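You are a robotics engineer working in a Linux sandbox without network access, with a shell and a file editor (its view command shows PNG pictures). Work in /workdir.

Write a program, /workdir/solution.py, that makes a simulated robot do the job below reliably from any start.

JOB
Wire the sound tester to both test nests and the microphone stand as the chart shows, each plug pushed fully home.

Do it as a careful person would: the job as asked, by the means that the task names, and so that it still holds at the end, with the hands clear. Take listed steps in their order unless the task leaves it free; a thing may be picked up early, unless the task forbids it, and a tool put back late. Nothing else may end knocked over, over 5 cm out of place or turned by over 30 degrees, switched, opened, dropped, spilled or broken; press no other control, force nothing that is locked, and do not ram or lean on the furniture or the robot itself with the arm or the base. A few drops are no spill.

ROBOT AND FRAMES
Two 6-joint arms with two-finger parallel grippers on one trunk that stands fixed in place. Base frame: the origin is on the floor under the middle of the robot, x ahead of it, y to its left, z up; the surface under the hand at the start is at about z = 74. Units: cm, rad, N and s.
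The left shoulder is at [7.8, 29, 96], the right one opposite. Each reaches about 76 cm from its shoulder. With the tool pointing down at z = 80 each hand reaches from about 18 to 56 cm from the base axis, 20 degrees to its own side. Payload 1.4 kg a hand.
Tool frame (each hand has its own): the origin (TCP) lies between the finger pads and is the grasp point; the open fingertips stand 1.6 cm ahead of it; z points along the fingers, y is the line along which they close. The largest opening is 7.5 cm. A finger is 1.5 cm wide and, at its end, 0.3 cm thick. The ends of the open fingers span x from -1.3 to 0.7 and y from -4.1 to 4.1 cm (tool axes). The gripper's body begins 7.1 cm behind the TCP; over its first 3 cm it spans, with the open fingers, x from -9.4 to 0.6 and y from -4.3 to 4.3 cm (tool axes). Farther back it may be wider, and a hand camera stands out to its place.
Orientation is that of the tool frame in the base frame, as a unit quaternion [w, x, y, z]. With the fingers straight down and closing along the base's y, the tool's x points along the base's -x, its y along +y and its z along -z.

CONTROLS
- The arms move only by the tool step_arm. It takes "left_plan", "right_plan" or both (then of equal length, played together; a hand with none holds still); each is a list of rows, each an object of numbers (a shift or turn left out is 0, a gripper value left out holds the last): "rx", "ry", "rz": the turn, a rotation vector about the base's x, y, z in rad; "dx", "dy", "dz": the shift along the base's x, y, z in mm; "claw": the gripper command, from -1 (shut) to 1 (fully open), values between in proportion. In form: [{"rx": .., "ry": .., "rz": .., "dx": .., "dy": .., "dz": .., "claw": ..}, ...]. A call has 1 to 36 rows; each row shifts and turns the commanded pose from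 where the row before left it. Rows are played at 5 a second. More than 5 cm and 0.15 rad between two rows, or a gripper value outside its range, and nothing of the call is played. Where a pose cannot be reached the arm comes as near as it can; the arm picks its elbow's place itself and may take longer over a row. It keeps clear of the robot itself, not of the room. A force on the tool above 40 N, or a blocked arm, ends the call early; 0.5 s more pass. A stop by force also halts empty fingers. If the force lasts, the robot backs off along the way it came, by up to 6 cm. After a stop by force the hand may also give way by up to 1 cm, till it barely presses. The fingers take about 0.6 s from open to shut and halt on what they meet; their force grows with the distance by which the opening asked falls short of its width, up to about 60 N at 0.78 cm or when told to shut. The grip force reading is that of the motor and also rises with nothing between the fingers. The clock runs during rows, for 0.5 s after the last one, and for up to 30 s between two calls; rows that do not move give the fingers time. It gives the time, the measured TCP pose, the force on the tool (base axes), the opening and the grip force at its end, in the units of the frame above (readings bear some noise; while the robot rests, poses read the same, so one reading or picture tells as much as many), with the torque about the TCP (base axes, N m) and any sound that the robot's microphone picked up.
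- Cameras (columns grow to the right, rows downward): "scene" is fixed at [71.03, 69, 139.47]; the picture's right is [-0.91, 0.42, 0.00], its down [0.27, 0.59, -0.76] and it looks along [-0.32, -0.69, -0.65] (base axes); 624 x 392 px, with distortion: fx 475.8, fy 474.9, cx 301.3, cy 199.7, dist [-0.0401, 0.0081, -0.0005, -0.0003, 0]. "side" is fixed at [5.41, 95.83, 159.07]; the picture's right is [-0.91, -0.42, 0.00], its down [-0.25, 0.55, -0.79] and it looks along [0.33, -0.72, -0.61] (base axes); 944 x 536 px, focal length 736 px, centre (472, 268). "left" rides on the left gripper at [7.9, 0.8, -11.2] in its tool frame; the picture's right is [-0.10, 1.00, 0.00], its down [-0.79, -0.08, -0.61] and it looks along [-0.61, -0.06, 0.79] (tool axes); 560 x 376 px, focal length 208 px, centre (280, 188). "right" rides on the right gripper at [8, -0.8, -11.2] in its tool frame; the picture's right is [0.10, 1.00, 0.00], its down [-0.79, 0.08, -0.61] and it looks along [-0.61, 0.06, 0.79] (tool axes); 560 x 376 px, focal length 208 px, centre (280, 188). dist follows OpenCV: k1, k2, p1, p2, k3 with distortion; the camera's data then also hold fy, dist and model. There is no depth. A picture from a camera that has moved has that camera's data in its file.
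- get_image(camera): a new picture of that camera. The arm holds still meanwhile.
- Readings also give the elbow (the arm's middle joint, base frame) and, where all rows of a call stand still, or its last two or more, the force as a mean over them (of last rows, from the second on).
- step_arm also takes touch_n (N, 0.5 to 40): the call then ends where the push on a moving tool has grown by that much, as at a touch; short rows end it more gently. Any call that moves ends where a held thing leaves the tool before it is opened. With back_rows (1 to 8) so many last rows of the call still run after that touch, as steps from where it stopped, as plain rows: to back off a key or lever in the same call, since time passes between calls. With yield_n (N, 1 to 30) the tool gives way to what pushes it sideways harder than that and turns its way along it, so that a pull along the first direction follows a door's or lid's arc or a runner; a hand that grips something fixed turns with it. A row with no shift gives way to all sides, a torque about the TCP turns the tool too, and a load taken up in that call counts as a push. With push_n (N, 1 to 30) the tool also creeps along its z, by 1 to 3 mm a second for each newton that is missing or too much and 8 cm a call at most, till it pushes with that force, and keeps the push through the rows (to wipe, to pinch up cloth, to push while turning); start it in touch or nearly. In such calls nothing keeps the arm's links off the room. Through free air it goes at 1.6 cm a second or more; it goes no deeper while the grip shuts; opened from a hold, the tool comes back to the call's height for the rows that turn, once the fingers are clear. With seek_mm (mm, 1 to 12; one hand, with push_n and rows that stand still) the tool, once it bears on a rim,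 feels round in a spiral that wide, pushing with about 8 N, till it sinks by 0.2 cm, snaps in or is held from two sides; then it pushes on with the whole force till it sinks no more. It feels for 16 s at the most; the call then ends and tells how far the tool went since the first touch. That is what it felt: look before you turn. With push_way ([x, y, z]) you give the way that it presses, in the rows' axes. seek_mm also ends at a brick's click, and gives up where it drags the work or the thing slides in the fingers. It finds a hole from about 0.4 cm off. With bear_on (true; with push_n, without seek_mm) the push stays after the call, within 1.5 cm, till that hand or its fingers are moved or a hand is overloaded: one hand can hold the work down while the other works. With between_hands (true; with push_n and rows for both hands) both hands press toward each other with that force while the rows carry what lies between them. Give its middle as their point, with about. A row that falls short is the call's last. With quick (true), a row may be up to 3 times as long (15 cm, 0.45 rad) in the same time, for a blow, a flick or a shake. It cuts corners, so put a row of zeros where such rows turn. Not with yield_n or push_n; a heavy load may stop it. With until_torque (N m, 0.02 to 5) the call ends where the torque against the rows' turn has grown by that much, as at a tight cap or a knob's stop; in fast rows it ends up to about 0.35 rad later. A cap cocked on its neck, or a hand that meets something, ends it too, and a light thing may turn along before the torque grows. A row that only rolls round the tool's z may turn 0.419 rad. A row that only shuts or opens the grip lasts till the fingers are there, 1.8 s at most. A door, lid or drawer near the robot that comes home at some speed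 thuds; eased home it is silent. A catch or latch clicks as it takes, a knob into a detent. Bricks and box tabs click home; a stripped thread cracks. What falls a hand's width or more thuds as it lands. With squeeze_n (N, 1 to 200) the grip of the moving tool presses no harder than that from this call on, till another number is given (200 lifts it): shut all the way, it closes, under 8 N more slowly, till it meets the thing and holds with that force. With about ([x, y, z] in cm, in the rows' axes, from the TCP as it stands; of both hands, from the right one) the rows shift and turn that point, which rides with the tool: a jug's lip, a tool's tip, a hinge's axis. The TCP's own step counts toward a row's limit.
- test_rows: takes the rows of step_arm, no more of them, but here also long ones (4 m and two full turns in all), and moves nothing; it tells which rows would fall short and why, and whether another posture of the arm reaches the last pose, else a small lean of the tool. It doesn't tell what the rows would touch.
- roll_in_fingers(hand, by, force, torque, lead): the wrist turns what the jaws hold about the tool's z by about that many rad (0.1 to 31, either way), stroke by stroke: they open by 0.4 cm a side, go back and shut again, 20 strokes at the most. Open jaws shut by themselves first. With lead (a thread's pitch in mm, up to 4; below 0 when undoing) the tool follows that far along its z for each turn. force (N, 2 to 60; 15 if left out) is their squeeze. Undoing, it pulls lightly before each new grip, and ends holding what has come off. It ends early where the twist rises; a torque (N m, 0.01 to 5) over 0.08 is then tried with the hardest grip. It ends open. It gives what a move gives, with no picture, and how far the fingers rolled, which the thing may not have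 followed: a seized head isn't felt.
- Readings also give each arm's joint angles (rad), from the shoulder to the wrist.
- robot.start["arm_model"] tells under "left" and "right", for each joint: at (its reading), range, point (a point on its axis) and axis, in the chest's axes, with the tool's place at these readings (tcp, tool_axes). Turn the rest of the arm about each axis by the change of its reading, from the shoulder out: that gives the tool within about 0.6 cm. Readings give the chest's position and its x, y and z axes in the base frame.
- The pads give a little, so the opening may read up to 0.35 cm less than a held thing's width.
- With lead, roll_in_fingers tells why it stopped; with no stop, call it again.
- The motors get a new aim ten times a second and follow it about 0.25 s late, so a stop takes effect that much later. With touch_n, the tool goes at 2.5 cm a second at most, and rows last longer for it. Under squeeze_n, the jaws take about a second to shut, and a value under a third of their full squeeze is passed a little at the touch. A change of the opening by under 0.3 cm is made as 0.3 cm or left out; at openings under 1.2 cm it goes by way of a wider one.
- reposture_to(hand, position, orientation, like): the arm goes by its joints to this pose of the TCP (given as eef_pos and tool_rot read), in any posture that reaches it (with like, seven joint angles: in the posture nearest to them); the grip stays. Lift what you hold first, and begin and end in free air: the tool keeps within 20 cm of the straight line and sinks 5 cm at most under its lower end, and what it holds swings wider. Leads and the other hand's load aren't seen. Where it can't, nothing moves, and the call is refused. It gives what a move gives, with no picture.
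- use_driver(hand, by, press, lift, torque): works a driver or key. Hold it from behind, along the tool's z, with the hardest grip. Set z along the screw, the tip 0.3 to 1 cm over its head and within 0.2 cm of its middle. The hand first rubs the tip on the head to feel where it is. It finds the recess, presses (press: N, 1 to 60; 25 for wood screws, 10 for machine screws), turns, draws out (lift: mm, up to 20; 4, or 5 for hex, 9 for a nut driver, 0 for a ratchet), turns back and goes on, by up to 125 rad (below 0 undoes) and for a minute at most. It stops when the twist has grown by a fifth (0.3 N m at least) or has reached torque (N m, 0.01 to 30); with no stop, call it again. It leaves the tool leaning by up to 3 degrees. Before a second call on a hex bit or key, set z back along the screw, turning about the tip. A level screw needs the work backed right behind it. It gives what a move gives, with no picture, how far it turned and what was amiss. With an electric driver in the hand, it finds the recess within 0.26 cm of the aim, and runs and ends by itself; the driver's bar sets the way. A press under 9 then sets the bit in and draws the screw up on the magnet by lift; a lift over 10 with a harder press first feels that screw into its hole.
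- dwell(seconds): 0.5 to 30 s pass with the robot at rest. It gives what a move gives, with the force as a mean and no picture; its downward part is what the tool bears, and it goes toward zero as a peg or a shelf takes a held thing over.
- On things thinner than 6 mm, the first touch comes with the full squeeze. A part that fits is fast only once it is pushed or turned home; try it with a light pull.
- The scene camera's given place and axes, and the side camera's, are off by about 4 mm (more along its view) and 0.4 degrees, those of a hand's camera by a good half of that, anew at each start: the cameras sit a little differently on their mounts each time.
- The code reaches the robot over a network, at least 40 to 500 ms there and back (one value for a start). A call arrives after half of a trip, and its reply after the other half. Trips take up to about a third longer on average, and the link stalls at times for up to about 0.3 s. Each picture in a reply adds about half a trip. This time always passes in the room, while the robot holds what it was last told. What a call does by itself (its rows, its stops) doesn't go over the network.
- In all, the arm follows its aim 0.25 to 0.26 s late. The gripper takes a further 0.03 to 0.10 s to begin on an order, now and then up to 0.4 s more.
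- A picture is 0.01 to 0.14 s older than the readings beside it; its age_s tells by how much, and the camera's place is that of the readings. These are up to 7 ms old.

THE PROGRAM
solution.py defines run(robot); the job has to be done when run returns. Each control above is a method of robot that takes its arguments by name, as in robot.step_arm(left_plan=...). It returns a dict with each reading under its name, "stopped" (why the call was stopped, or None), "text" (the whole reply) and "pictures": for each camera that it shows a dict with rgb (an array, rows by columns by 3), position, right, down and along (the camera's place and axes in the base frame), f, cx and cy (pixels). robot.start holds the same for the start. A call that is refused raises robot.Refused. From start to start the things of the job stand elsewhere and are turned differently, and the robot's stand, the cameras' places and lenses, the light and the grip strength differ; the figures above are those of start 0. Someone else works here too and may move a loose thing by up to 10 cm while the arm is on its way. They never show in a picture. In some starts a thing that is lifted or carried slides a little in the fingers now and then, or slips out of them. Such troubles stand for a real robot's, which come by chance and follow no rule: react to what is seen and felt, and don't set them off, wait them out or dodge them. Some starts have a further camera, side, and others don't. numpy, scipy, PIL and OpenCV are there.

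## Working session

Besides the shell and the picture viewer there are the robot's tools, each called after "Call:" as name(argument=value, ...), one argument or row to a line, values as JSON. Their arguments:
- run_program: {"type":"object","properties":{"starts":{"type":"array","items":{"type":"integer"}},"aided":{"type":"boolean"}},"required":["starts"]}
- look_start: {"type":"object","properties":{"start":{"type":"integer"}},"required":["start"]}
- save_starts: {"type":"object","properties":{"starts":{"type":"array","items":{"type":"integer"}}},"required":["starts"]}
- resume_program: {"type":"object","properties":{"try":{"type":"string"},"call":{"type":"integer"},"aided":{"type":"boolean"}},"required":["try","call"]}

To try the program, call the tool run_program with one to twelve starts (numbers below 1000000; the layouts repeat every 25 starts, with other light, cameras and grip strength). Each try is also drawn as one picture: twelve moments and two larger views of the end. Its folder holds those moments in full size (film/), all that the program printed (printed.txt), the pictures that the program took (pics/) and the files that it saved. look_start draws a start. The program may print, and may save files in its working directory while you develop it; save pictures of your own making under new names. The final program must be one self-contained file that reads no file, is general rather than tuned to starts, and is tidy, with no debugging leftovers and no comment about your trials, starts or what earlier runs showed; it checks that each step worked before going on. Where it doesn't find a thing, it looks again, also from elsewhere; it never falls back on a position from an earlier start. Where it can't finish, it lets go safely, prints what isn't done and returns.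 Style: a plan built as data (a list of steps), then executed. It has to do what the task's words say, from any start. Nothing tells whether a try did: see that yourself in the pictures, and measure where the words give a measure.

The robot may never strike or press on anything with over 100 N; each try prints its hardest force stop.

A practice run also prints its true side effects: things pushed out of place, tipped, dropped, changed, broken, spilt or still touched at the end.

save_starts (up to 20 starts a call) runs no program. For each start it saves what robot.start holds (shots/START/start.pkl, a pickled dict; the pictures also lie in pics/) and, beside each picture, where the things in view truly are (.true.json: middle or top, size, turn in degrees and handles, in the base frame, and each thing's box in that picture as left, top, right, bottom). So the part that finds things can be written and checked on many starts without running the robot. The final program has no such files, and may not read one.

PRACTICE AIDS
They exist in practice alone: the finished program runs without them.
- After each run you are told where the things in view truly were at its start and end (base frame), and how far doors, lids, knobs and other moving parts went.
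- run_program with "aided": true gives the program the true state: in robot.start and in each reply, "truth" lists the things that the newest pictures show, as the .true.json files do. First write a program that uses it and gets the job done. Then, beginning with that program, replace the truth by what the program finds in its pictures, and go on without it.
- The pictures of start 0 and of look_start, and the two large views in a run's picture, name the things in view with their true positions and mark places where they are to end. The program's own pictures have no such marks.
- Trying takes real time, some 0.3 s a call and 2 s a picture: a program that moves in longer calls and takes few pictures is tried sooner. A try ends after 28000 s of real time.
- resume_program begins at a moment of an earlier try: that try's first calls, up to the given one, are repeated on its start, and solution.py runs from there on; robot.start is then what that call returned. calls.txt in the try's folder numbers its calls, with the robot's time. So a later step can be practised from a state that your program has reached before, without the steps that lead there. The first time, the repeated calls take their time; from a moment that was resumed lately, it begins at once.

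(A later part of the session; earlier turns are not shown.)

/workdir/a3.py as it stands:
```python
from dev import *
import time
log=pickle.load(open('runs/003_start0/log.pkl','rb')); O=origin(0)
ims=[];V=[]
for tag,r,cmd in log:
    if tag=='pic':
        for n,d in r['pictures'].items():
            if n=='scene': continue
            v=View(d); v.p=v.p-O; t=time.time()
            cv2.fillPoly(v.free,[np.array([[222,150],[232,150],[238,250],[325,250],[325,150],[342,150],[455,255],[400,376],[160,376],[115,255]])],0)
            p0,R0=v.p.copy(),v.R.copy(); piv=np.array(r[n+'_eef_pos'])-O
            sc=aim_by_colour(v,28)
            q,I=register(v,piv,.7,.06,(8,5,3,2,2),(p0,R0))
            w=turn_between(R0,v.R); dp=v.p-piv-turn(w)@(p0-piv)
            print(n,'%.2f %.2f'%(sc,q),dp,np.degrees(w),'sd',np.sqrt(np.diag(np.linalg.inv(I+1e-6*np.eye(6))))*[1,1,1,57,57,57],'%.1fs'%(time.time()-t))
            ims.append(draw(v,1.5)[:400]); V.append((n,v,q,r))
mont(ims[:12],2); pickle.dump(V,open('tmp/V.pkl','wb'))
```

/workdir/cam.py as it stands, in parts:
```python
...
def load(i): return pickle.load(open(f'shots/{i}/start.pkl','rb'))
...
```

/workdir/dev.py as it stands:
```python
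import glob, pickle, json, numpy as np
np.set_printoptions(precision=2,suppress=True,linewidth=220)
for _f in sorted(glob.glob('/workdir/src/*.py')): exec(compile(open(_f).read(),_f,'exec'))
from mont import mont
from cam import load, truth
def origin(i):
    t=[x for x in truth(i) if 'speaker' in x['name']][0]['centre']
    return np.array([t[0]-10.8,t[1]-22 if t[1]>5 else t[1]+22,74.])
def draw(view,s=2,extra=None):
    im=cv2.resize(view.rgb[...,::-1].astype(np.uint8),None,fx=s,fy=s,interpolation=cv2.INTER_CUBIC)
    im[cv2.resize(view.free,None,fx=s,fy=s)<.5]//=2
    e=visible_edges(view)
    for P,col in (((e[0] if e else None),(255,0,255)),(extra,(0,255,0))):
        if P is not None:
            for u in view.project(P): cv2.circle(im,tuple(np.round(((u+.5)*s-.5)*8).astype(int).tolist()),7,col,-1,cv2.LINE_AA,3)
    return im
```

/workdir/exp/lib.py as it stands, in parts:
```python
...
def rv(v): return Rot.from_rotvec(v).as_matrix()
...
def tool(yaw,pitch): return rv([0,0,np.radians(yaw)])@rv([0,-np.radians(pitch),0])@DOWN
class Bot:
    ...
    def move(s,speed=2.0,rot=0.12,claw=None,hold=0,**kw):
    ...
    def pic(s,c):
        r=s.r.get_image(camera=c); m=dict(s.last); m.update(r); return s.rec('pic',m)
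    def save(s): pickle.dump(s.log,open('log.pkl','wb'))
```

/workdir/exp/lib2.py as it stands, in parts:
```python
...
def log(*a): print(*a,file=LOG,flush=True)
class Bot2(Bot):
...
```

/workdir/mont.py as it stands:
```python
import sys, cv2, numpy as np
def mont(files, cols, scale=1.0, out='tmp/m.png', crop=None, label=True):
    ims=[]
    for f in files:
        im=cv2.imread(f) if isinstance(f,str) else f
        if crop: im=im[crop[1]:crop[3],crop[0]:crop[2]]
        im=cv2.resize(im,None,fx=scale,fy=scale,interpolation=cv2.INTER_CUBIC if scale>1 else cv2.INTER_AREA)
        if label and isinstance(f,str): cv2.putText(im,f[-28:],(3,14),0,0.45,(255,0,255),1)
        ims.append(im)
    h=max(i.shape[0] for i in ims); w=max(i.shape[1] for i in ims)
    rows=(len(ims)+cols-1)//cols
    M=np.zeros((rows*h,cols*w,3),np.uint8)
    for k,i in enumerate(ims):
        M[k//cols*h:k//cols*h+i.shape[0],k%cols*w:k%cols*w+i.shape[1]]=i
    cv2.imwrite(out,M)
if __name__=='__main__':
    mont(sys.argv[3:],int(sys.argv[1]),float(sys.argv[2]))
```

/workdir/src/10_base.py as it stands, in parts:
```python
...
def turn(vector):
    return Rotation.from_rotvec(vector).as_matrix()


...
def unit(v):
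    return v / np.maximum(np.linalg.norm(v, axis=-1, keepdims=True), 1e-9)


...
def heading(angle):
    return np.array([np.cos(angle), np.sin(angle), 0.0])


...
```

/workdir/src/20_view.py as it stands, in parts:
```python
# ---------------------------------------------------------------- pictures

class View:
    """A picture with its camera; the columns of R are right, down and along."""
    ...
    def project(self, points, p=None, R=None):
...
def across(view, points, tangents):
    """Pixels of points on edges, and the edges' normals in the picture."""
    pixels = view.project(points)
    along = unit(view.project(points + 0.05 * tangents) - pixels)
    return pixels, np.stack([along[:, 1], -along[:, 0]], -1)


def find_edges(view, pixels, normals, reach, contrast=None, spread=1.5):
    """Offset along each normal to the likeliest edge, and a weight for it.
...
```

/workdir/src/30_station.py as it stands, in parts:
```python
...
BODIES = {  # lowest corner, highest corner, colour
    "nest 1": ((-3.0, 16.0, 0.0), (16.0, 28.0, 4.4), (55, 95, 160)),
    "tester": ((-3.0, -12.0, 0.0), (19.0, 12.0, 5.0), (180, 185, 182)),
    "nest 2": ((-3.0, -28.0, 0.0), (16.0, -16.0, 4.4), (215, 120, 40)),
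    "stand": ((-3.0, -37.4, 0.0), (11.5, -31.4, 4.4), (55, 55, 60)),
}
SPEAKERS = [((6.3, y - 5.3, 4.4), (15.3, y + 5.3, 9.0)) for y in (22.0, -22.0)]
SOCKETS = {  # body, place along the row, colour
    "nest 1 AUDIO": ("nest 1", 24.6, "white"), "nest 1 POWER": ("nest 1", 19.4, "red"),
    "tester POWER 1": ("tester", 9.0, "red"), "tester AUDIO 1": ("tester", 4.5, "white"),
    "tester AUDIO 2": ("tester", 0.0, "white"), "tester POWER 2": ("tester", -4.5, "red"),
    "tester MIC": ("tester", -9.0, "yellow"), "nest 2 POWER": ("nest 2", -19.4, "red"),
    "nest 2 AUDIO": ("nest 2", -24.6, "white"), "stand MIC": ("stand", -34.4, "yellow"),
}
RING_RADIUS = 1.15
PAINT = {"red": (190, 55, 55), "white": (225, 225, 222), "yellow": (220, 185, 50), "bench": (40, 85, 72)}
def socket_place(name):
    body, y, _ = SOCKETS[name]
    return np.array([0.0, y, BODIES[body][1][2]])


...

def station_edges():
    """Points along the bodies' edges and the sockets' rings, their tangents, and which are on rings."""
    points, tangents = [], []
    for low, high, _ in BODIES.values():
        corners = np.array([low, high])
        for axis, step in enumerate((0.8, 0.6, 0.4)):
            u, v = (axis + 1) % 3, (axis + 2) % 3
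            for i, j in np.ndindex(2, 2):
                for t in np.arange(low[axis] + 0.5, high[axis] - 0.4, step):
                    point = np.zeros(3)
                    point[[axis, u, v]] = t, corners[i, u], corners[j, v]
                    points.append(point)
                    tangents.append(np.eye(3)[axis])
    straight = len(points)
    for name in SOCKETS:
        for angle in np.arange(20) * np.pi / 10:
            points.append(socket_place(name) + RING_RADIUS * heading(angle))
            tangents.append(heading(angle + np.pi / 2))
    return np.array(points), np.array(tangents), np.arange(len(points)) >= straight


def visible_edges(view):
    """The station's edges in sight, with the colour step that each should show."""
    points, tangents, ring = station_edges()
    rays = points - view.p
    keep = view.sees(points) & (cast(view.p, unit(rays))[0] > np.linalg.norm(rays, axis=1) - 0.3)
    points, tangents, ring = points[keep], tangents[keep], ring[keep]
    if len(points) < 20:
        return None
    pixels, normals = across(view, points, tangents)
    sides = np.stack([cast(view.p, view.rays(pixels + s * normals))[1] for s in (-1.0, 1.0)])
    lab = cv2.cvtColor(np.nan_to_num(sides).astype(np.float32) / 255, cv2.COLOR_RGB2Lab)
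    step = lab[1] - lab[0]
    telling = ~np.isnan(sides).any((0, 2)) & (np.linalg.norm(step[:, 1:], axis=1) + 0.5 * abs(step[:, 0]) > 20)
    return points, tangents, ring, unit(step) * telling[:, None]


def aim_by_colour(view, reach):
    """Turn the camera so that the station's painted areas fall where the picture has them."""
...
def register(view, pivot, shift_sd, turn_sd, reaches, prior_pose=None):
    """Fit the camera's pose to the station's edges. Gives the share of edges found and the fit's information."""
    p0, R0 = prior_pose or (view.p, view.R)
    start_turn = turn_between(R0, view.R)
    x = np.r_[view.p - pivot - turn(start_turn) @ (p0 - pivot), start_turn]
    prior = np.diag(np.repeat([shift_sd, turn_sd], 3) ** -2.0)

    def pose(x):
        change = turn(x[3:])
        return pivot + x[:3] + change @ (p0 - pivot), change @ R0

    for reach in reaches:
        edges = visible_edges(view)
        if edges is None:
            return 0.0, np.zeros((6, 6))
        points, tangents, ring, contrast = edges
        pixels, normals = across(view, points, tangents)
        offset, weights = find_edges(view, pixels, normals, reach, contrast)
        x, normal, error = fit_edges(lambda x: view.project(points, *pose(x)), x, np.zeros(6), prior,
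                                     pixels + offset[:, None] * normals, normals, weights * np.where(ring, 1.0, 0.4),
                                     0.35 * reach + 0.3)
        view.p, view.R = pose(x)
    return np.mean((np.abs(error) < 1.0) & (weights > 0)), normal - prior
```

View /workdir/tmp/m.png

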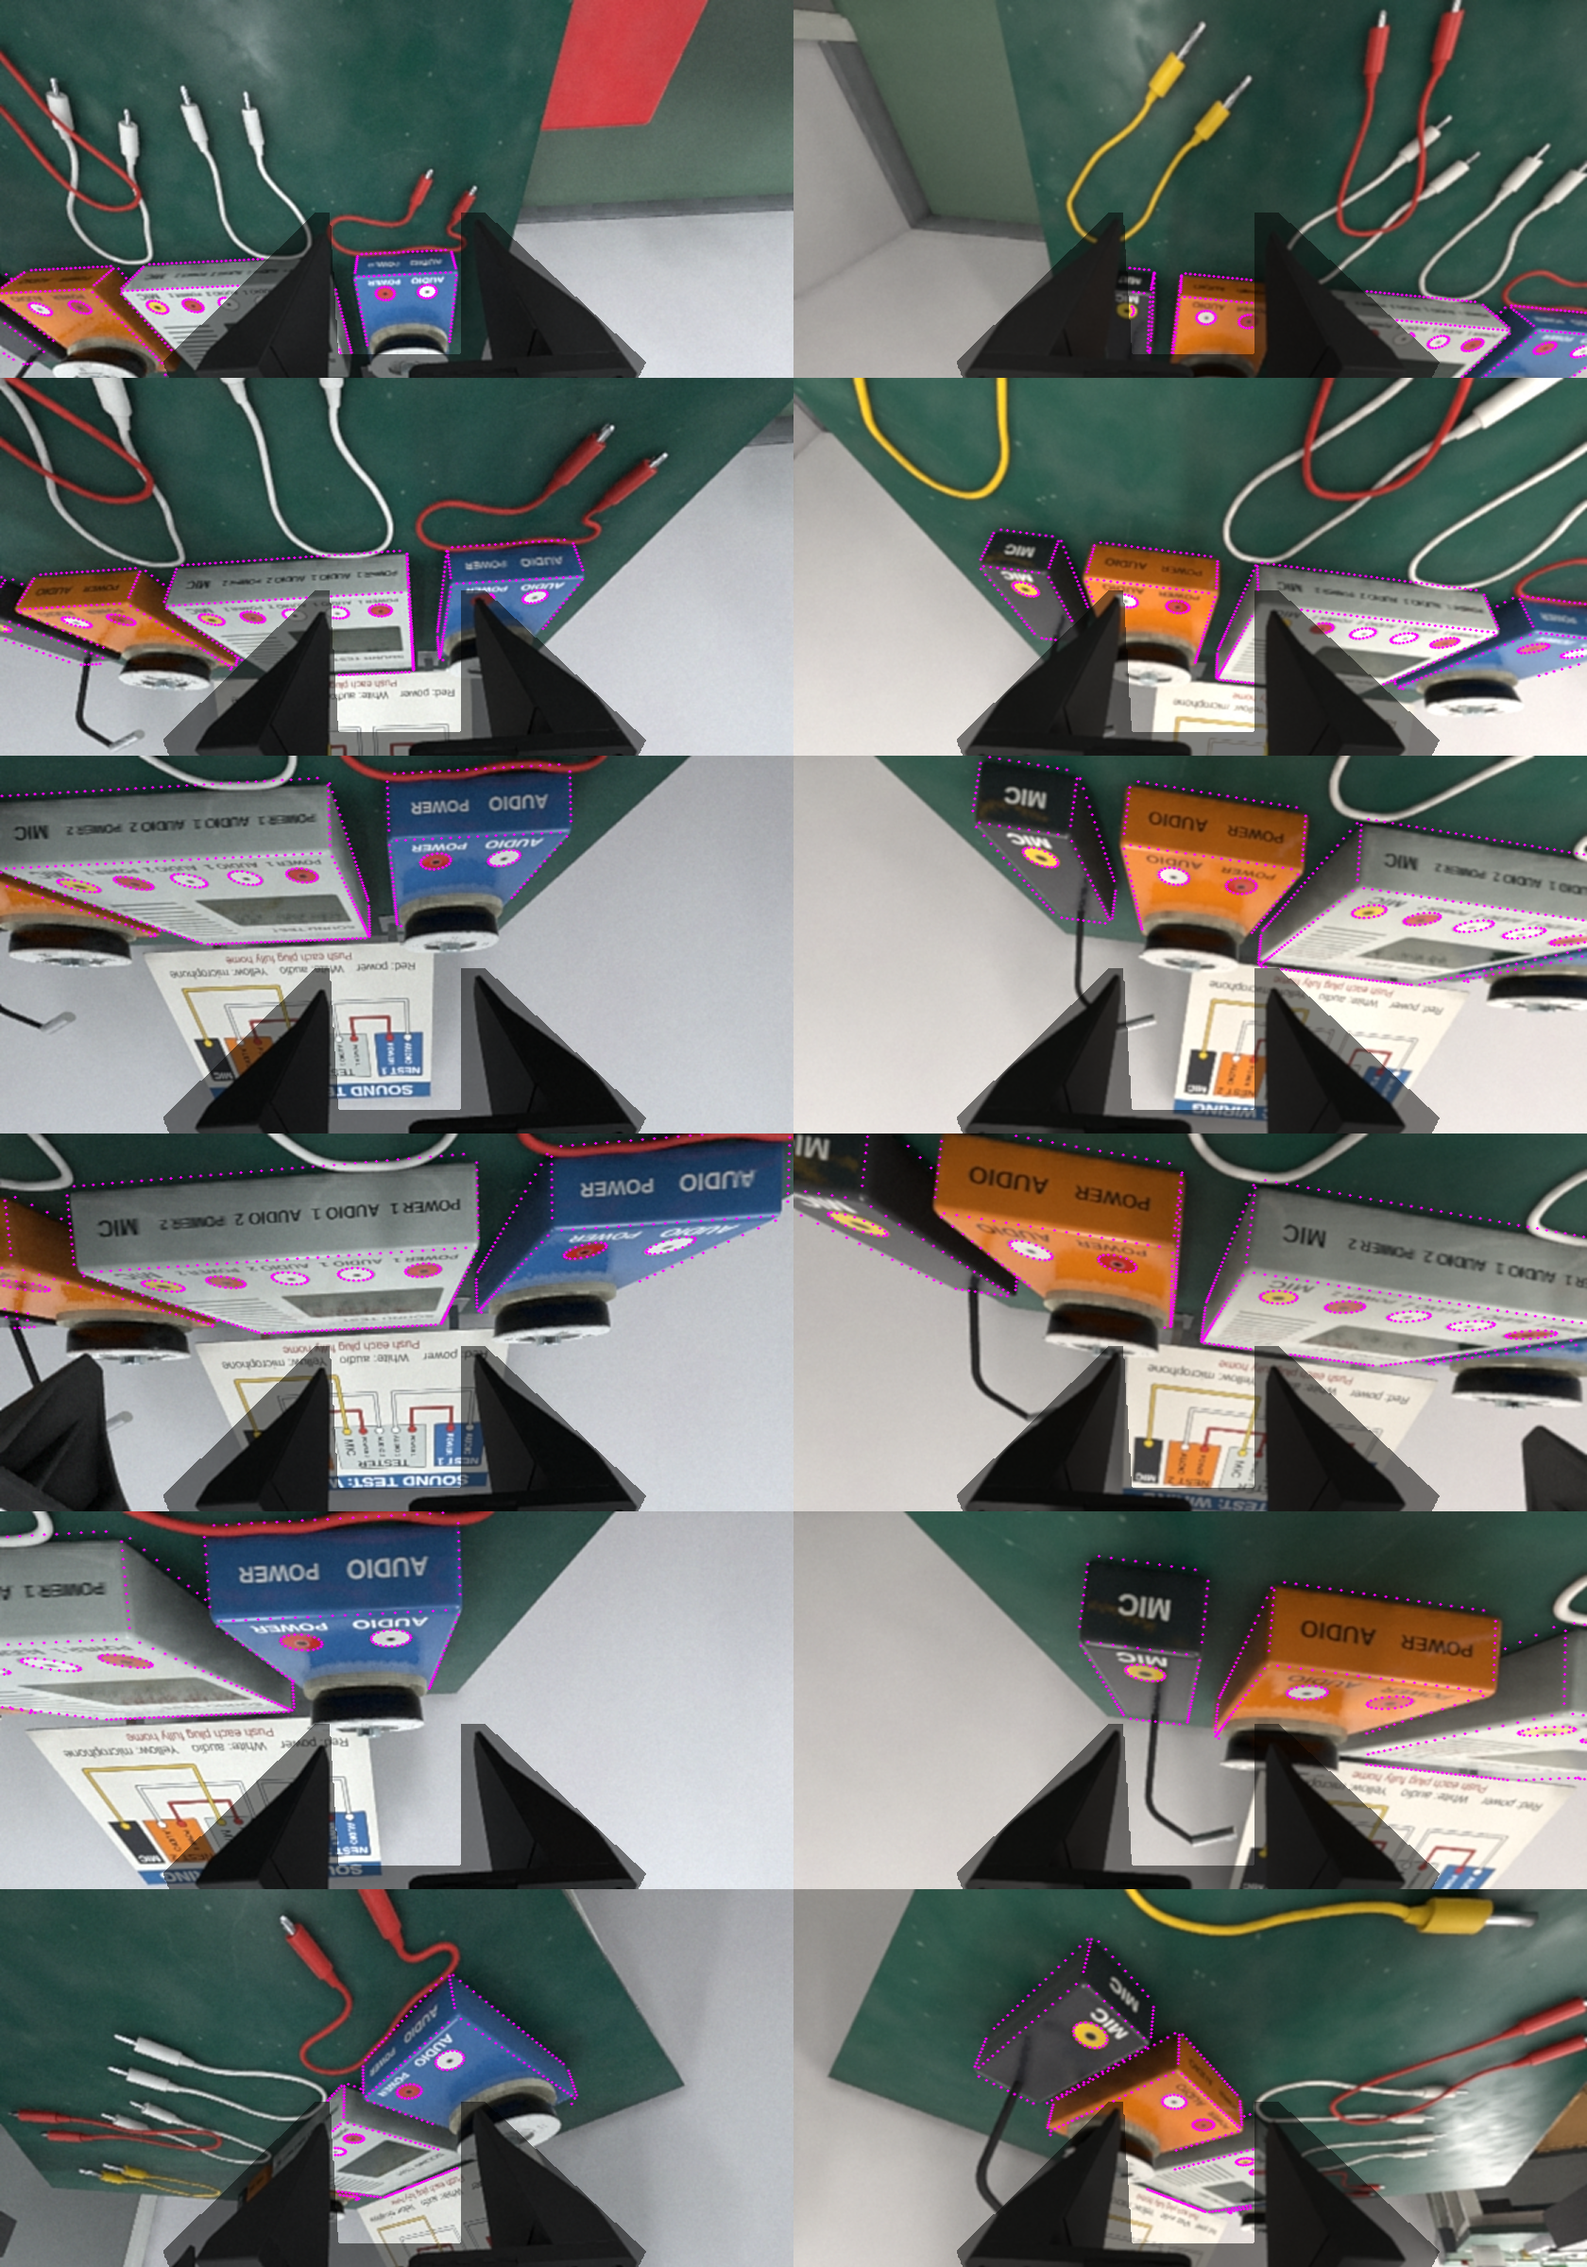

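```bash
cd /workdir; cat > a4.py <<'E'
from dev import *
import dev
V=[v for n,v,q,r in pickle.load(open('tmp/V.pkl','rb'))[:14]]
for i in range(0,28,2):
    v=View(load(i)['pictures']['side']); v.p-=origin(i); p0,R0=v.p.copy(),v.R.copy()
    aim_by_colour(v,12); q,_=register(v,p0,.4,.007,(4,3,2),(p0,R0)); V.append(v)
names=list(BODIES); sn=list(SOCKETS)
th=np.r_[np.array([np.r_[BODIES[n][0],BODIES[n][1]] for n in names]).ravel(),[SOCKETS[s][1] for s in sn],[1.15]*10,0.0,0.05]
# index structure
pts,tan,ring=station_edges()
def build(th):
    P=pts.copy(); k=0
    for b,n in enumerate(names):
        low,high=BASE[n]; c=th[6*b:6*b+6].reshape(2,3)
        for axis,step in enumerate((.8,.6,.4)):
            u,v=(axis+1)%3,(axis+2)%3
            m=len(np.arange(low[axis]+.5,high[axis]-.4,step))
            for i,j in np.ndindex(2,2):
                P[k:k+m,u]=c[i,u]+th[-1]*(1-2*i); P[k:k+m,v]=c[j,v]+th[-1]*(1-2*j); k+=m
    for s,n in enumerate(sn):
        a=np.arange(20)*np.pi/10
        P[k:k+20]=np.c_[th[34+s]*np.cos(a),th[24+s]+th[34+s]*np.sin(a),np.full(20,th[6*names.index(SOCKETS[n][0])+5]+th[-2])]; k+=20
    return P
BASE={n:BODIES[n][:2] for n in names}
th0=th.copy(); sd=np.full(len(th),.5); sd[[2,8,14,20]]=.3; sd[11]=1e-3; th0[11]=4.8; sd[-2]=1e-3
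for it,reach in enumerate((4,4,3,3,2,2,2)):
    P=build(th); dev.station_edges=lambda:(P,tan,np.arange(len(P)))
    D=np.stack([(build(th+1e-3*e)-P)/1e-3 for e in np.eye(len(th))],-1)
    H=np.diag(sd**-2.); g=H@(th-th0); store=[]
    for a,b,val in((24,25,44),(31,32,-44)):
        e=np.zeros(len(th)); e[[a,b]]=1; H=H+1e6*np.outer(e,e); g=g+1e6*e*(e@th-val)
    for v in V:
        p,t,idx,con=visible_edges(v); px,n=across(v,p,t); off,w=find_edges(v,px,n,reach,con)
        w=w/(1+(off/(.35*reach+.3))**2)**2
        Jp=np.stack([((v.project(p+1e-3*e)-px)*n).sum(1)/1e-3 for e in np.eye(3)],1)
        Jt=np.einsum('ni,nik->nk',Jp,D[idx]); Jc=np.c_[-Jp,np.cross(Jp,p-v.p)]
        A=(Jc.T*w)@Jc+np.diag([1,1,1,100,100,100.]); B=(Jc.T*w)@Jt; gc=-(Jc.T*w)@off
        H+=(Jt.T*w)@Jt-B.T@np.linalg.solve(A,B); g+=-(Jt.T*w)@off-B.T@np.linalg.solve(A,gc); store.append((A,B,gc))
    d=-np.linalg.solve(H,g); th+=d
    for v,(A,B,gc) in zip(V,store):
        x=-np.linalg.solve(A,gc+B@d); v.p=v.p+x[:3]; v.R=turn(x[3:])@v.R
    for b,n in enumerate(names): BODIES[n]=(tuple(th[6*b:6*b+3]),tuple(th[6*b+3:6*b+6]),BODIES[n][2])
print(th[:24].reshape(4,6)); print(th[24:34]); print(th[34:]); 
E
python3 a4.py
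```

```text
[[ -3.15  15.67  -0.23  16.12  28.37   4.2 ]
 [ -3.17 -12.13   0.03  19.38  12.17   4.8 ]
 [ -3.17 -28.34   0.04  16.17 -15.61   4.2 ]
 [ -3.1  -37.24  -0.02  12.14 -31.05   4.25]]
[ 24.6   19.4    9.01   4.51   0.01  -4.49  -8.99 -19.4  -24.6  -34.2 ]
[1.13 1.1  1.13 1.01 1.01 1.15 1.1  1.19 1.14 1.16 0.   0.19]
```

```bash
cd /workdir; python3 - <<'E'
s=open('src/30_station.py').read()
a=s.index('def station_edges'); b=s.index('def visible_edges')
s=s[:a]+'''def station_edges(eye):
    """Points along the bodies' rounded edges and the sockets' rings, their tangents, and which are on rings."""
    points, tangents, outward = [], [], []
    for low, high, _ in BODIES.values():
        core = np.array([low, high]) + [[BEVEL], [-BEVEL]]
        for axis, count in enumerate((18, 24, 9)):
            u, v = (axis + 1) % 3, (axis + 2) % 3
            for i, j, t in np.ndindex(2, 2, count):
                point, out = np.zeros((2, 3))
                point[[axis, u, v]] = np.interp(t, (-1, count), core[:, axis]), core[i, u], core[j, v]
                out[[u, v]] = 2 * i - 1, 2 * j - 1
                points.append(point)
                tangents.append(np.eye(3)[axis])
                outward.append(out / np.sqrt(2))
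    grazing = unit(np.cross(tangents, np.array(points) - eye))
    lean = (grazing * outward).sum(1, keepdims=True)
    points = list(points + BEVEL * np.where(np.abs(lean) > 0.707, grazing * np.sign(lean), outward))
    straight = len(points)
    for name in SOCKETS:
        for angle in np.arange(20) * np.pi / 10:
            points.append(socket_place(name) + RING_RADIUS * heading(angle))
            tangents.append(heading(angle + np.pi / 2))
    return np.array(points), np.array(tangents), np.arange(len(points)) >= straight


'''+s[b:]
s=s.replace('station_edges()\n    rays','station_edges(view.p)\n    rays').replace('RING_RADIUS = 1.15','RING_RADIUS, BEVEL = 1.13, 0.3')
s=s.replace('((-3.0, 16.0, 0.0), (16.0, 28.0, 4.4)','((-3.0, 15.75, 0.0), (16.0, 28.25, 4.2)').replace('(19.0, 12.0, 5.0)','(19.3, 12.0, 4.8)').replace('((-3.0, -28.0, 0.0), (16.0, -16.0, 4.4)','((-3.0, -28.25, 0.0), (16.0, -15.75, 4.2)').replace('((-3.0, -37.4, 0.0), (11.5, -31.4, 4.4)','((-3.0, -37.2, 0.0), (12.0, -31.2, 4.2)').replace('-34.4','-34.2').replace('5.3, 4.4)','5.3, 4.2)').replace('- 0.3)\n    points, tangents, ring =','- 1.0)\n    points, tangents, ring =')
open('src/30_station.py','w').write(s)
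E
cat > a4.py <<'E'
from dev import *
import dev
V=[v for n,v,q,r in pickle.load(open('tmp/V.pkl','rb'))[:14]]
for i in range(0,28,3):
    v=View(load(i)['pictures']['side']); v.p-=origin(i); p0,R0=v.p.copy(),v.R.copy()
    aim_by_colour(v,12); q,_=register(v,p0,.4,.007,(4,3,2),(p0,R0)); V.append(v)
names=list(BODIES); orig=dev.station_edges
th=np.r_[np.array([np.r_[BODIES[n][0],BODIES[n][1]] for n in names]).ravel(),1.13,.3]
def setp(th):
    for b,n in enumerate(names): BODIES[n]=(tuple(th[6*b:6*b+3]),tuple(th[6*b+3:6*b+6]),BODIES[n][2])
    dev.RING_RADIUS,dev.BEVEL=th[-2:]
th0=th.copy(); sd=np.full(len(th),.5); sd[11]=1e-3
for it,reach in enumerate((4,3,3,2,2,2)):
    H=np.diag(sd**-2.); g=H@(th-th0); store=[]
    for v in V:
        def build(t): setp(t); return orig(v.p)[0]
        if it==0: v.D=np.stack([(build(th+1e-4*e)-build(th))/1e-4 for e in np.eye(len(th))],-1)
        setp(th); P,tan,_=orig(v.p); dev.station_edges=lambda e:(P,tan,np.arange(len(P)))
        p,t,idx,con=visible_edges(v); px,n=across(v,p,t); off,w=find_edges(v,px,n,reach,con)
        w=w/(1+(off/(.35*reach+.3))**2)**2
        Jp=np.stack([((v.project(p+1e-3*e)-px)*n).sum(1)/1e-3 for e in np.eye(3)],1)
        Jt=np.einsum('ni,nik->nk',Jp,np.clip(v.D[idx],-3,3)); Jc=np.c_[-Jp,np.cross(Jp,p-v.p)]
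        A=(Jc.T*w)@Jc+np.diag([1,1,1,100,100,100.]); B=(Jc.T*w)@Jt; gc=-(Jc.T*w)@off
        H+=(Jt.T*w)@Jt-B.T@np.linalg.solve(A,B); g+=-(Jt.T*w)@off-B.T@np.linalg.solve(A,gc); store.append((A,B,gc))
    d=-np.linalg.solve(H,g); th+=d
    for v,(A,B,gc) in zip(V,store):
        x=-np.linalg.solve(A,gc+B@d); v.p=v.p+x[:3]; v.R=turn(x[3:])@v.R
print(th[:24].reshape(4,6)); print(th[24:]); 
E
python3 a4.py
```

```text
[[ -3.14  15.7   -0.06  15.97  28.31   4.2 ]
 [ -3.12 -12.13   0.03  19.43  12.16   4.8 ]
 [ -3.12 -28.29   0.04  15.95 -15.63   4.21]
 [ -3.08 -37.19  -0.01  12.03 -31.07   4.25]]
[1.12 0.63]
```

```bash
cd /workdir; python3 - <<'E'
s=open('src/30_station.py').read()
s=s.replace('1.13, 0.3','1.12, 0.6').replace('((-3.0, 15.75, 0.0), (16.0, 28.25, 4.2)','((-3.1, 15.7, 0.0), (16.0, 28.3, 4.2)').replace('((-3.0, -12.0, 0.0), (19.3, 12.0, 4.8)','((-3.1, -12.15, 0.0), (19.4, 12.15, 4.8)').replace('((-3.0, -28.25, 0.0), (16.0, -15.75, 4.2)','((-3.1, -28.3, 0.0), (16.0, -15.7, 4.2)').replace('((-3.0, -37.2, 0.0), (12.0, -31.2, 4.2)','((-3.1, -37.25, 0.0), (12.0, -31.15, 4.2)')
open('src/30_station.py','w').write(s)
E
python3 a3.py | head -14; python3 -c "
from dev import *
V=pickle.load(open('tmp/V.pkl','rb'))
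mont([draw(V[6][1],3.3)[:560],draw(V[9][1],3.3)[:560]],1)"
```

```text
left 0.72 0.88 [-0.06 -0.48  0.43] [ 0.1  -1.74  2.48] sd [0.15 0.07 0.15 0.12 0.43 0.12] 0.3s
right 0.60 0.82 [ 0.23 -0.41  0.3 ] [-0.61  2.    0.66] sd [0.16 0.09 0.16 0.16 0.36 0.15] 0.3s
left 0.66 0.94 [-0.76 -0.6   0.49] [-1.86 -1.18  1.83] sd [0.06 0.05 0.06 0.06 0.22 0.09] 0.3s
right 0.72 0.93 [ 0.21 -0.93 -0.1 ] [-1.64  2.58  0.61] sd [0.06 0.05 0.07 0.06 0.27 0.09] 0.3s
left 0.67 0.83 [-1.05 -0.62  0.53] [-2.55 -1.28  1.5 ] sd [0.05 0.05 0.04 0.08 0.17 0.13] 0.3s
right 0.87 0.39 [-0.64 -0.04 -0.45] [-1.42  4.17 -2.3 ] sd [0.07 0.07 0.06 0.1  0.26 0.18] 0.3s
left 0.73 0.82 [-0.82 -0.39  0.74] [-3.12 -1.86  1.02] sd [0.03 0.04 0.02 0.05 0.14 0.11] 0.3s
right 0.88 0.74 [ 0.32 -0.97 -0.56] [-2.26  1.77  0.54] sd [0.03 0.03 0.02 0.04 0.15 0.1 ] 0.3s
left 0.51 0.88 [-0.77 -0.35  0.86] [-2.02 -2.11  1.64] sd [0.07 0.03 0.03 0.11 0.16 0.19] 0.3s
right 0.87 0.72 [ 0.29 -0.42 -0.48] [-0.99  4.4   0.73] sd [0.05 0.03 0.02 0.08 0.15 0.18] 0.3s
left 0.41 0.88 [-0.6   0.05  0.37] [ 0.06 -1.63  2.38] sd [0.08 0.07 0.08 0.19 0.28 0.19] 0.3s
right 0.64 0.89 [ 0.41 -0.08 -0.11] [0.05 2.12 0.52] sd [0.06 0.05 0.07 0.13 0.23 0.15] 0.3s
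left 0.37 0.70 [-0.34  0.15  0.46] [ 0.43 -2.44  2.83] sd [0.22 0.36 0.38 0.87 0.79 0.53] 0.3s
right 0.72 0.82 [0.52 0.05 0.13] [0.6  2.04 0.07] sd [0.1  0.13 0.21 0.41 0.42 0.21] 0.3s
```

View /workdir/tmp/m.png

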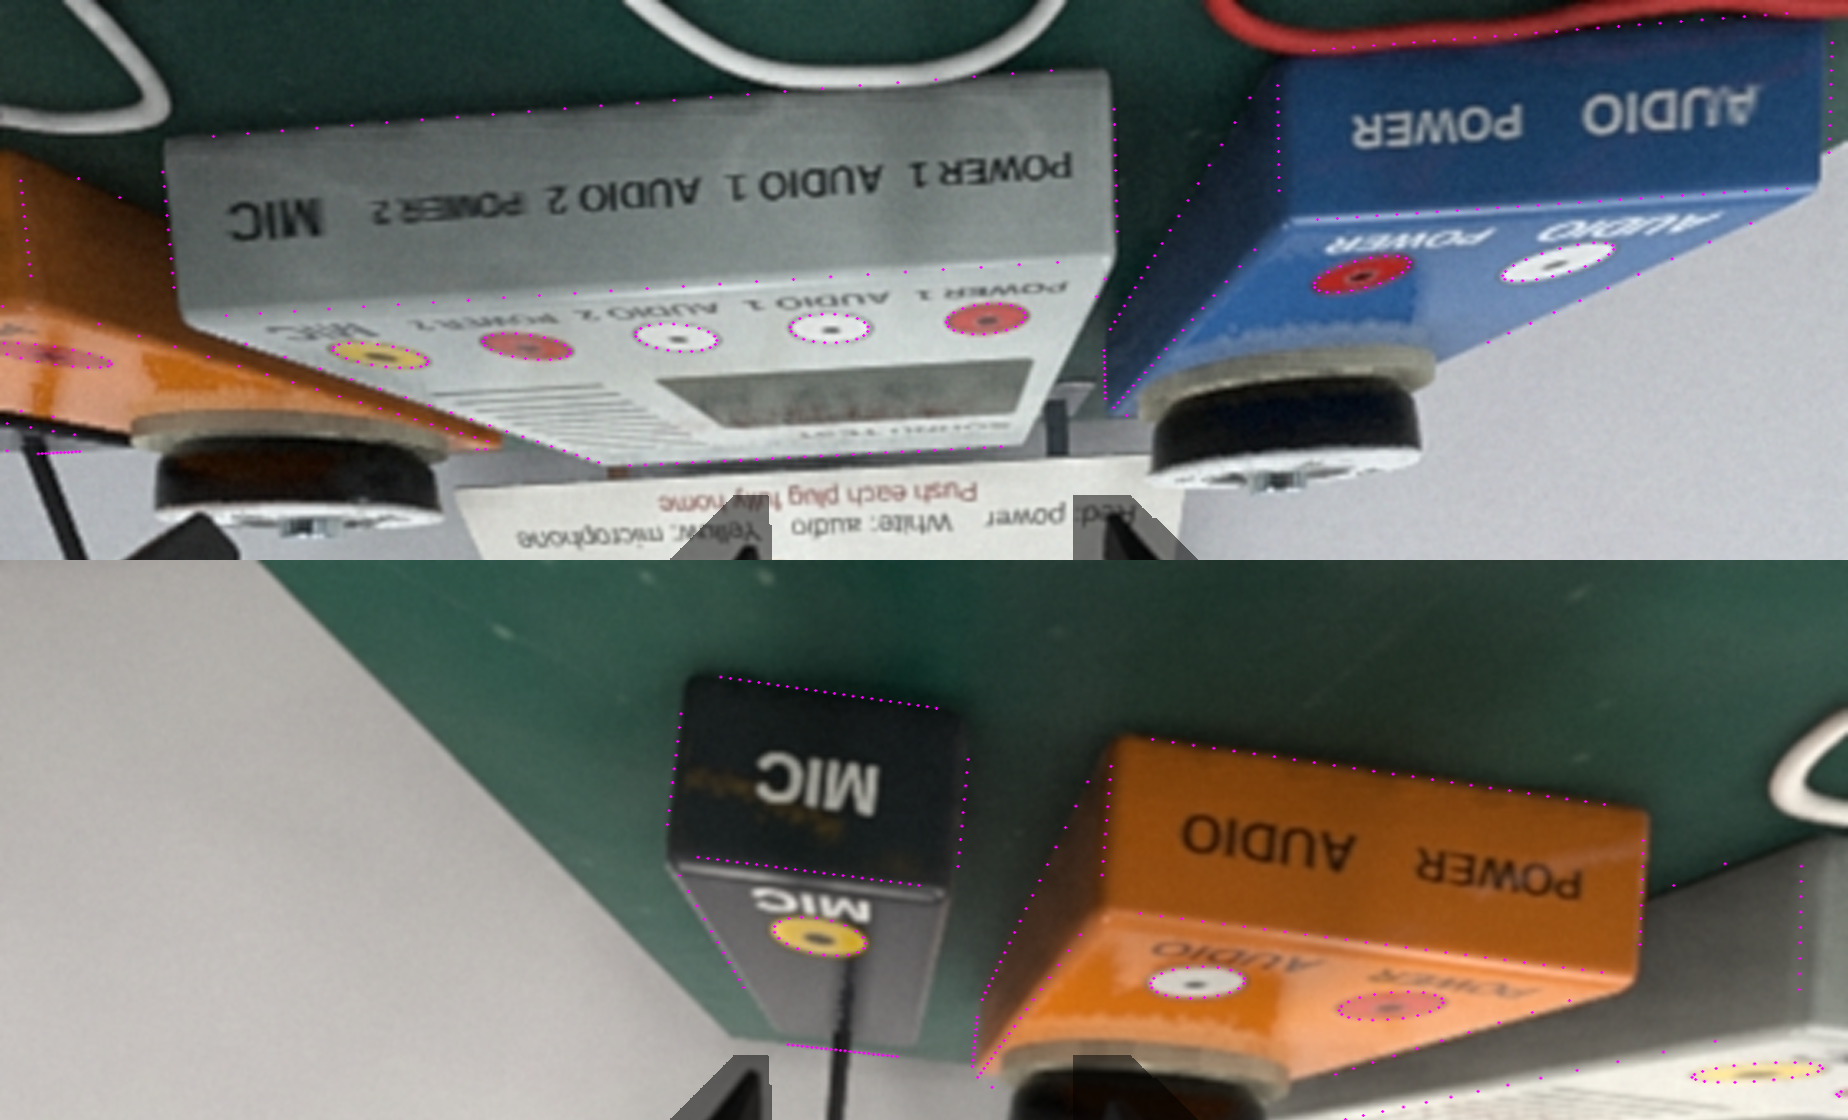

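```bash
cd /workdir; cat > a4.py <<'E'
from dev import *
import dev
V=[v for k,(n,v,q,r) in enumerate(pickle.load(open('tmp/V.pkl','rb'))[:14]) if k!=5]
for tag,r,cmd in pickle.load(open('runs/007_start0/log.pkl','rb'))[:9]:
    if tag=='pic':
        v=View(r['pictures']['left']); v.p-=origin(0); v.free[120:,200:370]=0; p0,R0=v.p.copy(),v.R.copy(); aim_by_colour(v,28)
        q,_=register(v,np.array(r['left_eef_pos'])-origin(0),.7,.06,(8,5,3,2),(p0,R0)); print(q); V.append(v)
for i in range(0,28,3):
    v=View(load(i)['pictures']['side']); v.p-=origin(i); p0,R0=v.p.copy(),v.R.copy()
    aim_by_colour(v,12); q,_=register(v,p0,.4,.007,(4,3,2),(p0,R0)); V.append(v)
names=list(BODIES); orig=dev.station_edges
# x0, halfw nest, tester, stand, back nest, tester, stand, ring, bevel, bottom, crease in, crease down, vertical crease
th=np.array([-3,6.2,12,3,16,19.2,12,1.12,.2,0,0,0,0.])
def setp(th):
    for n,c,hw,xb,top in (('nest 1',22,th[1],th[4],4.2),('tester',0,th[2],th[5],4.8),('nest 2',-22,th[1],th[4],4.2),('stand',-34.2,th[3],th[6],4.2)):
        BODIES[n]=((th[0],c-hw,th[9]),(xb,c+hw,top),BODIES[n][2])
    dev.RING_RADIUS,dev.BEVEL=th[7:9]
setp(th); b0=dev.BEVEL; dev.BEVEL=1e-3; Ps=orig(np.array([1e3,2e3,3e3]))[0]; dev.BEVEL=b0
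OUT=np.zeros_like(Ps); k=0
for _ in range(4):
    for axis,count in enumerate((18,24,9)):
        for i,j,t in np.ndindex(2,2,count): OUT[k,[(axis+1)%3,(axis+2)%3]]=2*i-1,2*j-1; k+=1
def build(th,eye):
    setp(th); P,T,ring=orig(eye)
    crease=(np.abs((unit(np.cross(T,Ps-eye))*OUT).sum(1))<1)&~ring
    top=crease&(OUT[:,2]>0); P[top]-=OUT[top]*[th[10],th[10],th[11]]
    ver=crease&(OUT[:,2]==0); P[ver]-=OUT[ver]*th[12]
    return P,T,np.where(ring,0,np.where(top,1,np.where(ver,2,np.where(OUT[:,2]<0,3,np.where(OUT[:,2]==0,4,5)))))
th0=th.copy(); sd=np.full(len(th),.5)
for it,reach in enumerate((4,3,3,2,2,2)):
    H=np.diag(sd**-2.); g=H@(th-th0); store=[]; res=[]
    for v in V:
        if it==0: v.D=np.stack([(build(th+1e-4*e,v.p)[0]-build(th,v.p)[0])/1e-4 for e in np.eye(len(th))],-1)
        P,tan,kind=build(th,v.p); dev.station_edges=lambda e:(P,tan,np.arange(len(P)))
        p,t,idx,con=visible_edges(v); px,n=across(v,p,t); off,w=find_edges(v,px,n,reach,con)
        if v.K[0,0]<300: res.append(np.c_[off,w,kind[idx]])
        w=w/(1+(off/(.35*reach+.3))**2)**2
        Jp=np.stack([((v.project(p+1e-3*e)-px)*n).sum(1)/1e-3 for e in np.eye(3)],1)
        Jt=np.einsum('ni,nik->nk',Jp,np.clip(v.D[idx],-3,3)); Jc=np.c_[-Jp,np.cross(Jp,p-v.p)]
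        A=(Jc.T*w)@Jc+np.diag([1,1,1,100,100,100.]); B=(Jc.T*w)@Jt; gc=-(Jc.T*w)@off
        H+=(Jt.T*w)@Jt-B.T@np.linalg.solve(A,B); g+=-(Jt.T*w)@off-B.T@np.linalg.solve(A,gc); store.append((A,B,gc))
    d=-np.linalg.solve(H,g); th+=d
    for v,(A,B,gc) in zip(V,store):
        x=-np.linalg.solve(A,gc+B@d); v.p=v.p+x[:3]; v.R=turn(x[3:])@v.R
print(th); res=np.concatenate(res)
for k,n in enumerate(['ring','top crease','vert crease','bottom','vert sil','top sil']):
    m=res[(res[:,2]==k)&(res[:,1]>.3)]; print(n,len(m),np.median(np.abs(m[:,0])))
E
python3 a4.py
```

```text
0.4592274678111588
0.47513812154696133
[-2.99  6.19 12.    2.88 15.95 19.37 11.89  1.12  0.28  0.09 -0.1   0.07 -0.1 ]
ring 1404 0.2681567966938019
top crease 1128 0.3182452917098999
vert crease 148 1.1385878957808018
bottom 941 0.19940857589244843
vert sil 397 0.16475947201251984
top sil 782 0.22387561947107315
```

```bash
cd /workdir; python3 - <<'E'
s=open('src/30_station.py').read()
s=s.replace('1.12, 0.6','1.12, 0.28').replace('((-3.1, 15.7, 0.0), (16.0, 28.3, 4.2)','((-3.0, 15.8, 0.1), (16.0, 28.2, 4.2)').replace('((-3.1, -12.15, 0.0), (19.4, 12.15, 4.8)','((-3.0, -12.0, 0.1), (19.4, 12.0, 4.8)').replace('((-3.1, -28.3, 0.0), (16.0, -15.7, 4.2)','((-3.0, -28.2, 0.1), (16.0, -15.8, 4.2)').replace('((-3.1, -37.25, 0.0), (12.0, -31.15, 4.2)','((-3.0, -37.1, 0.1), (11.9, -31.3, 4.2)')
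a=s.index('    points = list(points + BEVEL'); b=s.index('def visible_edges')
s=s[:a]+'''    outline = np.abs(lean) > 0.707
    keep = outline[:, 0] | (np.array(outward)[:, 2] > 0)
    trust = list(np.where(outline[:, 0], 0.5, 0.2)[keep])
    points = list((points + BEVEL * np.where(outline, grazing * np.sign(lean), outward))[keep])
    tangents = list(np.array(tangents)[keep])
    for name in SOCKETS:
        for angle in np.arange(20) * np.pi / 10:
            points.append(socket_place(name) + RING_RADIUS * heading(angle))
            tangents.append(heading(angle + np.pi / 2))
            trust.append(1.0)
    return np.array(points), np.array(tangents), np.array(trust)


'''+s[b:]
s=s.replace('and which are on rings','and how far each is trusted').replace('tangents, ring','tangents, trust').replace('ring[keep]','trust[keep]').replace('np.where(ring, 1.0, 0.4)','trust')
open('src/30_station.py','w').write(s)
E
cat > exp/e5.py <<'E'
def run(robot):
    b=Bot2(robot); rng=np.random.default_rng(1)
    sp=[x for x in robot.start['truth']['things'] if 'speaker' in x['name']][0]['centre'] if isinstance(robot.start['truth'],dict) else [x for x in robot.start['truth'] if 'speaker' in x['name']][0]['centre']
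    X=sp[0]-10.8; Y=sp[1]-22 if sp[1]>5 else sp[1]+22
    L=[]
    for i in range(16):
        pt=rng.choice([15,25,40,57,57,57]); L.append((X-rng.uniform(4,12)-(57-pt)*.2,rng.uniform(12,30),rng.uniform(86,93),rng.uniform(-30,15),pt))
    for i,(x,y,z,yaw,pt) in enumerate(L):
        def go(d,w):
            b.move(hold=3,speed=3,rot=.14,left=(np.array([x,Y-3+y,z])+d,rv(w)@tool(yaw,pt)),right=(np.array([x,Y-3-y,z])+d,rv(w)@tool(-yaw,pt)))
        go(np.zeros(3),np.zeros(3)); b.pic('left'); b.pic('right')
        if i%2==0:
            go(rng.normal(size=3)*.8,rng.normal(size=3)*.05); b.pic('left'); b.pic('right')
    b.save()
E
cat exp/lib.py exp/arm.py exp/lib2.py exp/e5.py > solution.py
```

```text
(no output)
```

Call:
run_program(
  starts=[0,1,2],
  aided=true,
)

```text
start 0: the program ran to its end; ended at 55 s after 72 calls; force stops 0; side effects: none; picture: runs/008_start0/film.png
truly, at the start (base frame, cm): red lead middle [47.4, 26.9, 74.2]; red plug middle [43.3, 34.8, 74.6], turned -114.0 degrees; red plug middle [41.2, 30.0, 74.6], turned -114.0 degrees; white lead middle [43.8, 11.9, 74.3]; white plug middle [33.8, 14.7, 74.6], turned -97.0 degrees; white plug middle [33.2, 9.6, 74.6], turned -97.0 degrees; white lead middle [42.6, -4.9, 74.3]; white plug middle [34.3, 2.8, 74.6], turned -120.0 degrees; white plug middle [31.7, -1.6, 74.6], turned -120.0 degrees; red lead middle [35.0, -3.7, 74.7]; red plug middle [24.2, -3.9, 74.6], turned -74.0 degrees; red plug middle [25.6, -8.9, 74.6], turned -74.0 degrees; yellow lead middle [39.5, -29.4, 74.3]; yellow plug middle [31.2, -20.4, 74.7], turned -125.0 degrees; yellow plug middle [28.2, -24.6, 74.7], turned -125.0 degrees; test speaker middle [63.8, -16.0, 80.6], turned -90.0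 degrees
truly, at the end (base frame, cm): red lead middle [47.4, 26.9, 74.2]; red plug middle [43.3, 34.8, 74.6], turned -114.0 degrees; red plug middle [41.2, 30.0, 74.6], turned -114.0 degrees; white lead middle [43.8, 11.9, 74.3]; white plug middle [33.8, 14.7, 74.6], turned -97.0 degrees; white plug middle [33.2, 9.6, 74.6], turned -97.0 degrees; white lead middle [42.6, -4.9, 74.3]; white plug middle [34.3, 2.8, 74.6], turned -120.0 degrees; white plug middle [31.7, -1.6, 74.6], turned -120.0 degrees; red lead middle [35.0, -3.7, 74.7]; red plug middle [24.2, -3.9, 74.6], turned -74.0 degrees; red plug middle [25.6, -8.9, 74.6], turned -74.0 degrees; yellow lead middle [39.5, -29.4, 74.3]; yellow plug middle [31.2, -20.4, 74.7], turned -125.0 degrees; yellow plug middle [28.2, -24.6, 74.7], turned -125.0 degrees; test speaker middle [63.8, 28.0, 80.6], turned -90.0 degrees

start 1: the program ran to its end; ended at 81 s after 72 calls; force stops 0; side effects: none; picture: runs/008_start1/film.png
truly, at the start (base frame, cm): red lead middle [42.3, 16.6, 74.3]; red plug middle [35.3, 22.1, 74.6], turned -71.0 degrees; red plug middle [37.0, 17.2, 74.6], turned -71.0 degrees; white lead middle [39.3, 2.2, 74.3]; white plug middle [29.3, 5.1, 74.6], turned -95.0 degrees; white plug middle [28.9, -0.1, 74.6], turned -96.0 degrees; white lead middle [34.3, -0.9, 74.6]; white plug middle [23.6, -4.9, 74.6], turned -56.0 degrees; white plug middle [26.5, -9.2, 74.6], turned -56.0 degrees; red lead middle [36.9, -15.5, 74.3]; red plug middle [26.2, -15.1, 74.6], turned -78.0 degrees; red plug middle [27.2, -20.1, 74.6], turned -79.0 degrees; yellow lead middle [40.0, -32.2, 74.3]; yellow plug middle [29.3, -35.5, 74.7], turned -63.0 degrees; yellow plug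 middle [31.6, -40.1, 74.7], turned -63.0 degrees; test speaker middle [58.8, -26.0, 80.6], turned -90.0 degrees
truly, at the end (base frame, cm): red lead middle [42.3, 16.6, 74.3]; red plug middle [35.3, 22.1, 74.6], turned -71.0 degrees; red plug middle [37.0, 17.2, 74.6], turned -71.0 degrees; white lead middle [39.3, 2.2, 74.3]; white plug middle [29.3, 5.1, 74.6], turned -95.0 degrees; white plug middle [28.9, -0.1, 74.6], turned -96.0 degrees; white lead middle [34.3, -0.9, 74.6]; white plug middle [23.6, -4.9, 74.6], turned -56.0 degrees; white plug middle [26.5, -9.2, 74.6], turned -56.0 degrees; red lead middle [36.9, -15.5, 74.3]; red plug middle [26.2, -15.1, 74.6], turned -78.0 degrees; red plug middle [27.2, -20.1, 74.6], turned -79.0 degrees; yellow lead middle [40.0, -32.2, 74.3]; yellow plug middle [29.3, -35.5, 74.7], turned -63.0 degrees; yellow plug middle [31.6, -40.1, 74.7], turned -63.0 degrees; test speaker middle [58.8, 18.0, 80.6], turned -90.0 degrees

start 2: the program ran to its end; ended at 70 s after 72 calls; force stops 0; side effects: none; picture: runs/008_start2/film.png
truly, at the start (base frame, cm): red lead middle [40.2, 43.0, 74.3]; red plug middle [29.1, 41.4, 74.6], turned -68.0 degrees; red plug middle [31.0, 36.6, 74.6], turned -68.0 degrees; white lead middle [36.4, 23.3, 74.3]; white plug middle [25.5, 24.1, 74.6], turned -81.0 degrees; white plug middle [26.3, 19.0, 74.6], turned -81.0 degrees; white lead middle [41.0, 8.3, 74.3]; white plug middle [30.9, 13.5, 74.6], turned -104.0 degrees; white plug middle [29.6, 8.5, 74.6], turned -104.0 degrees; red lead middle [36.0, -3.4, 74.3]; red plug middle [26.5, 1.7, 74.6], turned -104.0 degrees; red plug middle [25.3, -3.3, 74.6], turned -104.0 degrees; yellow lead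 middle [47.6, -12.0, 74.3]; yellow plug middle [41.1, -10.5, 74.7], turned -105.0 degrees; yellow plug middle [39.7, -15.5, 74.7], turned -105.0 degrees; test speaker middle [63.8, -6.0, 80.6], turned -90.0 degrees
truly, at the end (base frame, cm): red lead middle [40.2, 43.0, 74.3]; red plug middle [29.1, 41.4, 74.6], turned -68.0 degrees; red plug middle [31.0, 36.6, 74.6], turned -68.0 degrees; white lead middle [36.4, 23.3, 74.3]; white plug middle [25.5, 24.1, 74.6], turned -81.0 degrees; white plug middle [26.3, 19.0, 74.6], turned -81.0 degrees; white lead middle [41.0, 8.3, 74.3]; white plug middle [30.9, 13.5, 74.6], turned -104.0 degrees; white plug middle [29.6, 8.5, 74.6], turned -104.0 degrees; red lead middle [36.0, -3.4, 74.3]; red plug middle [26.5, 1.7, 74.6], turned -104.0 degrees; red plug middle [25.3, -3.3, 74.6], turned -104.0 degrees; yellow lead middle [47.6, -12.0, 74.3]; yellow plug middle [41.1, -10.5, 74.7], turned -105.0 degrees; yellow plug middle [39.7, -15.5, 74.7], turned -105.0 degrees; test speaker middle [63.8, 38.0, 80.6], turned -90.0 degrees
```

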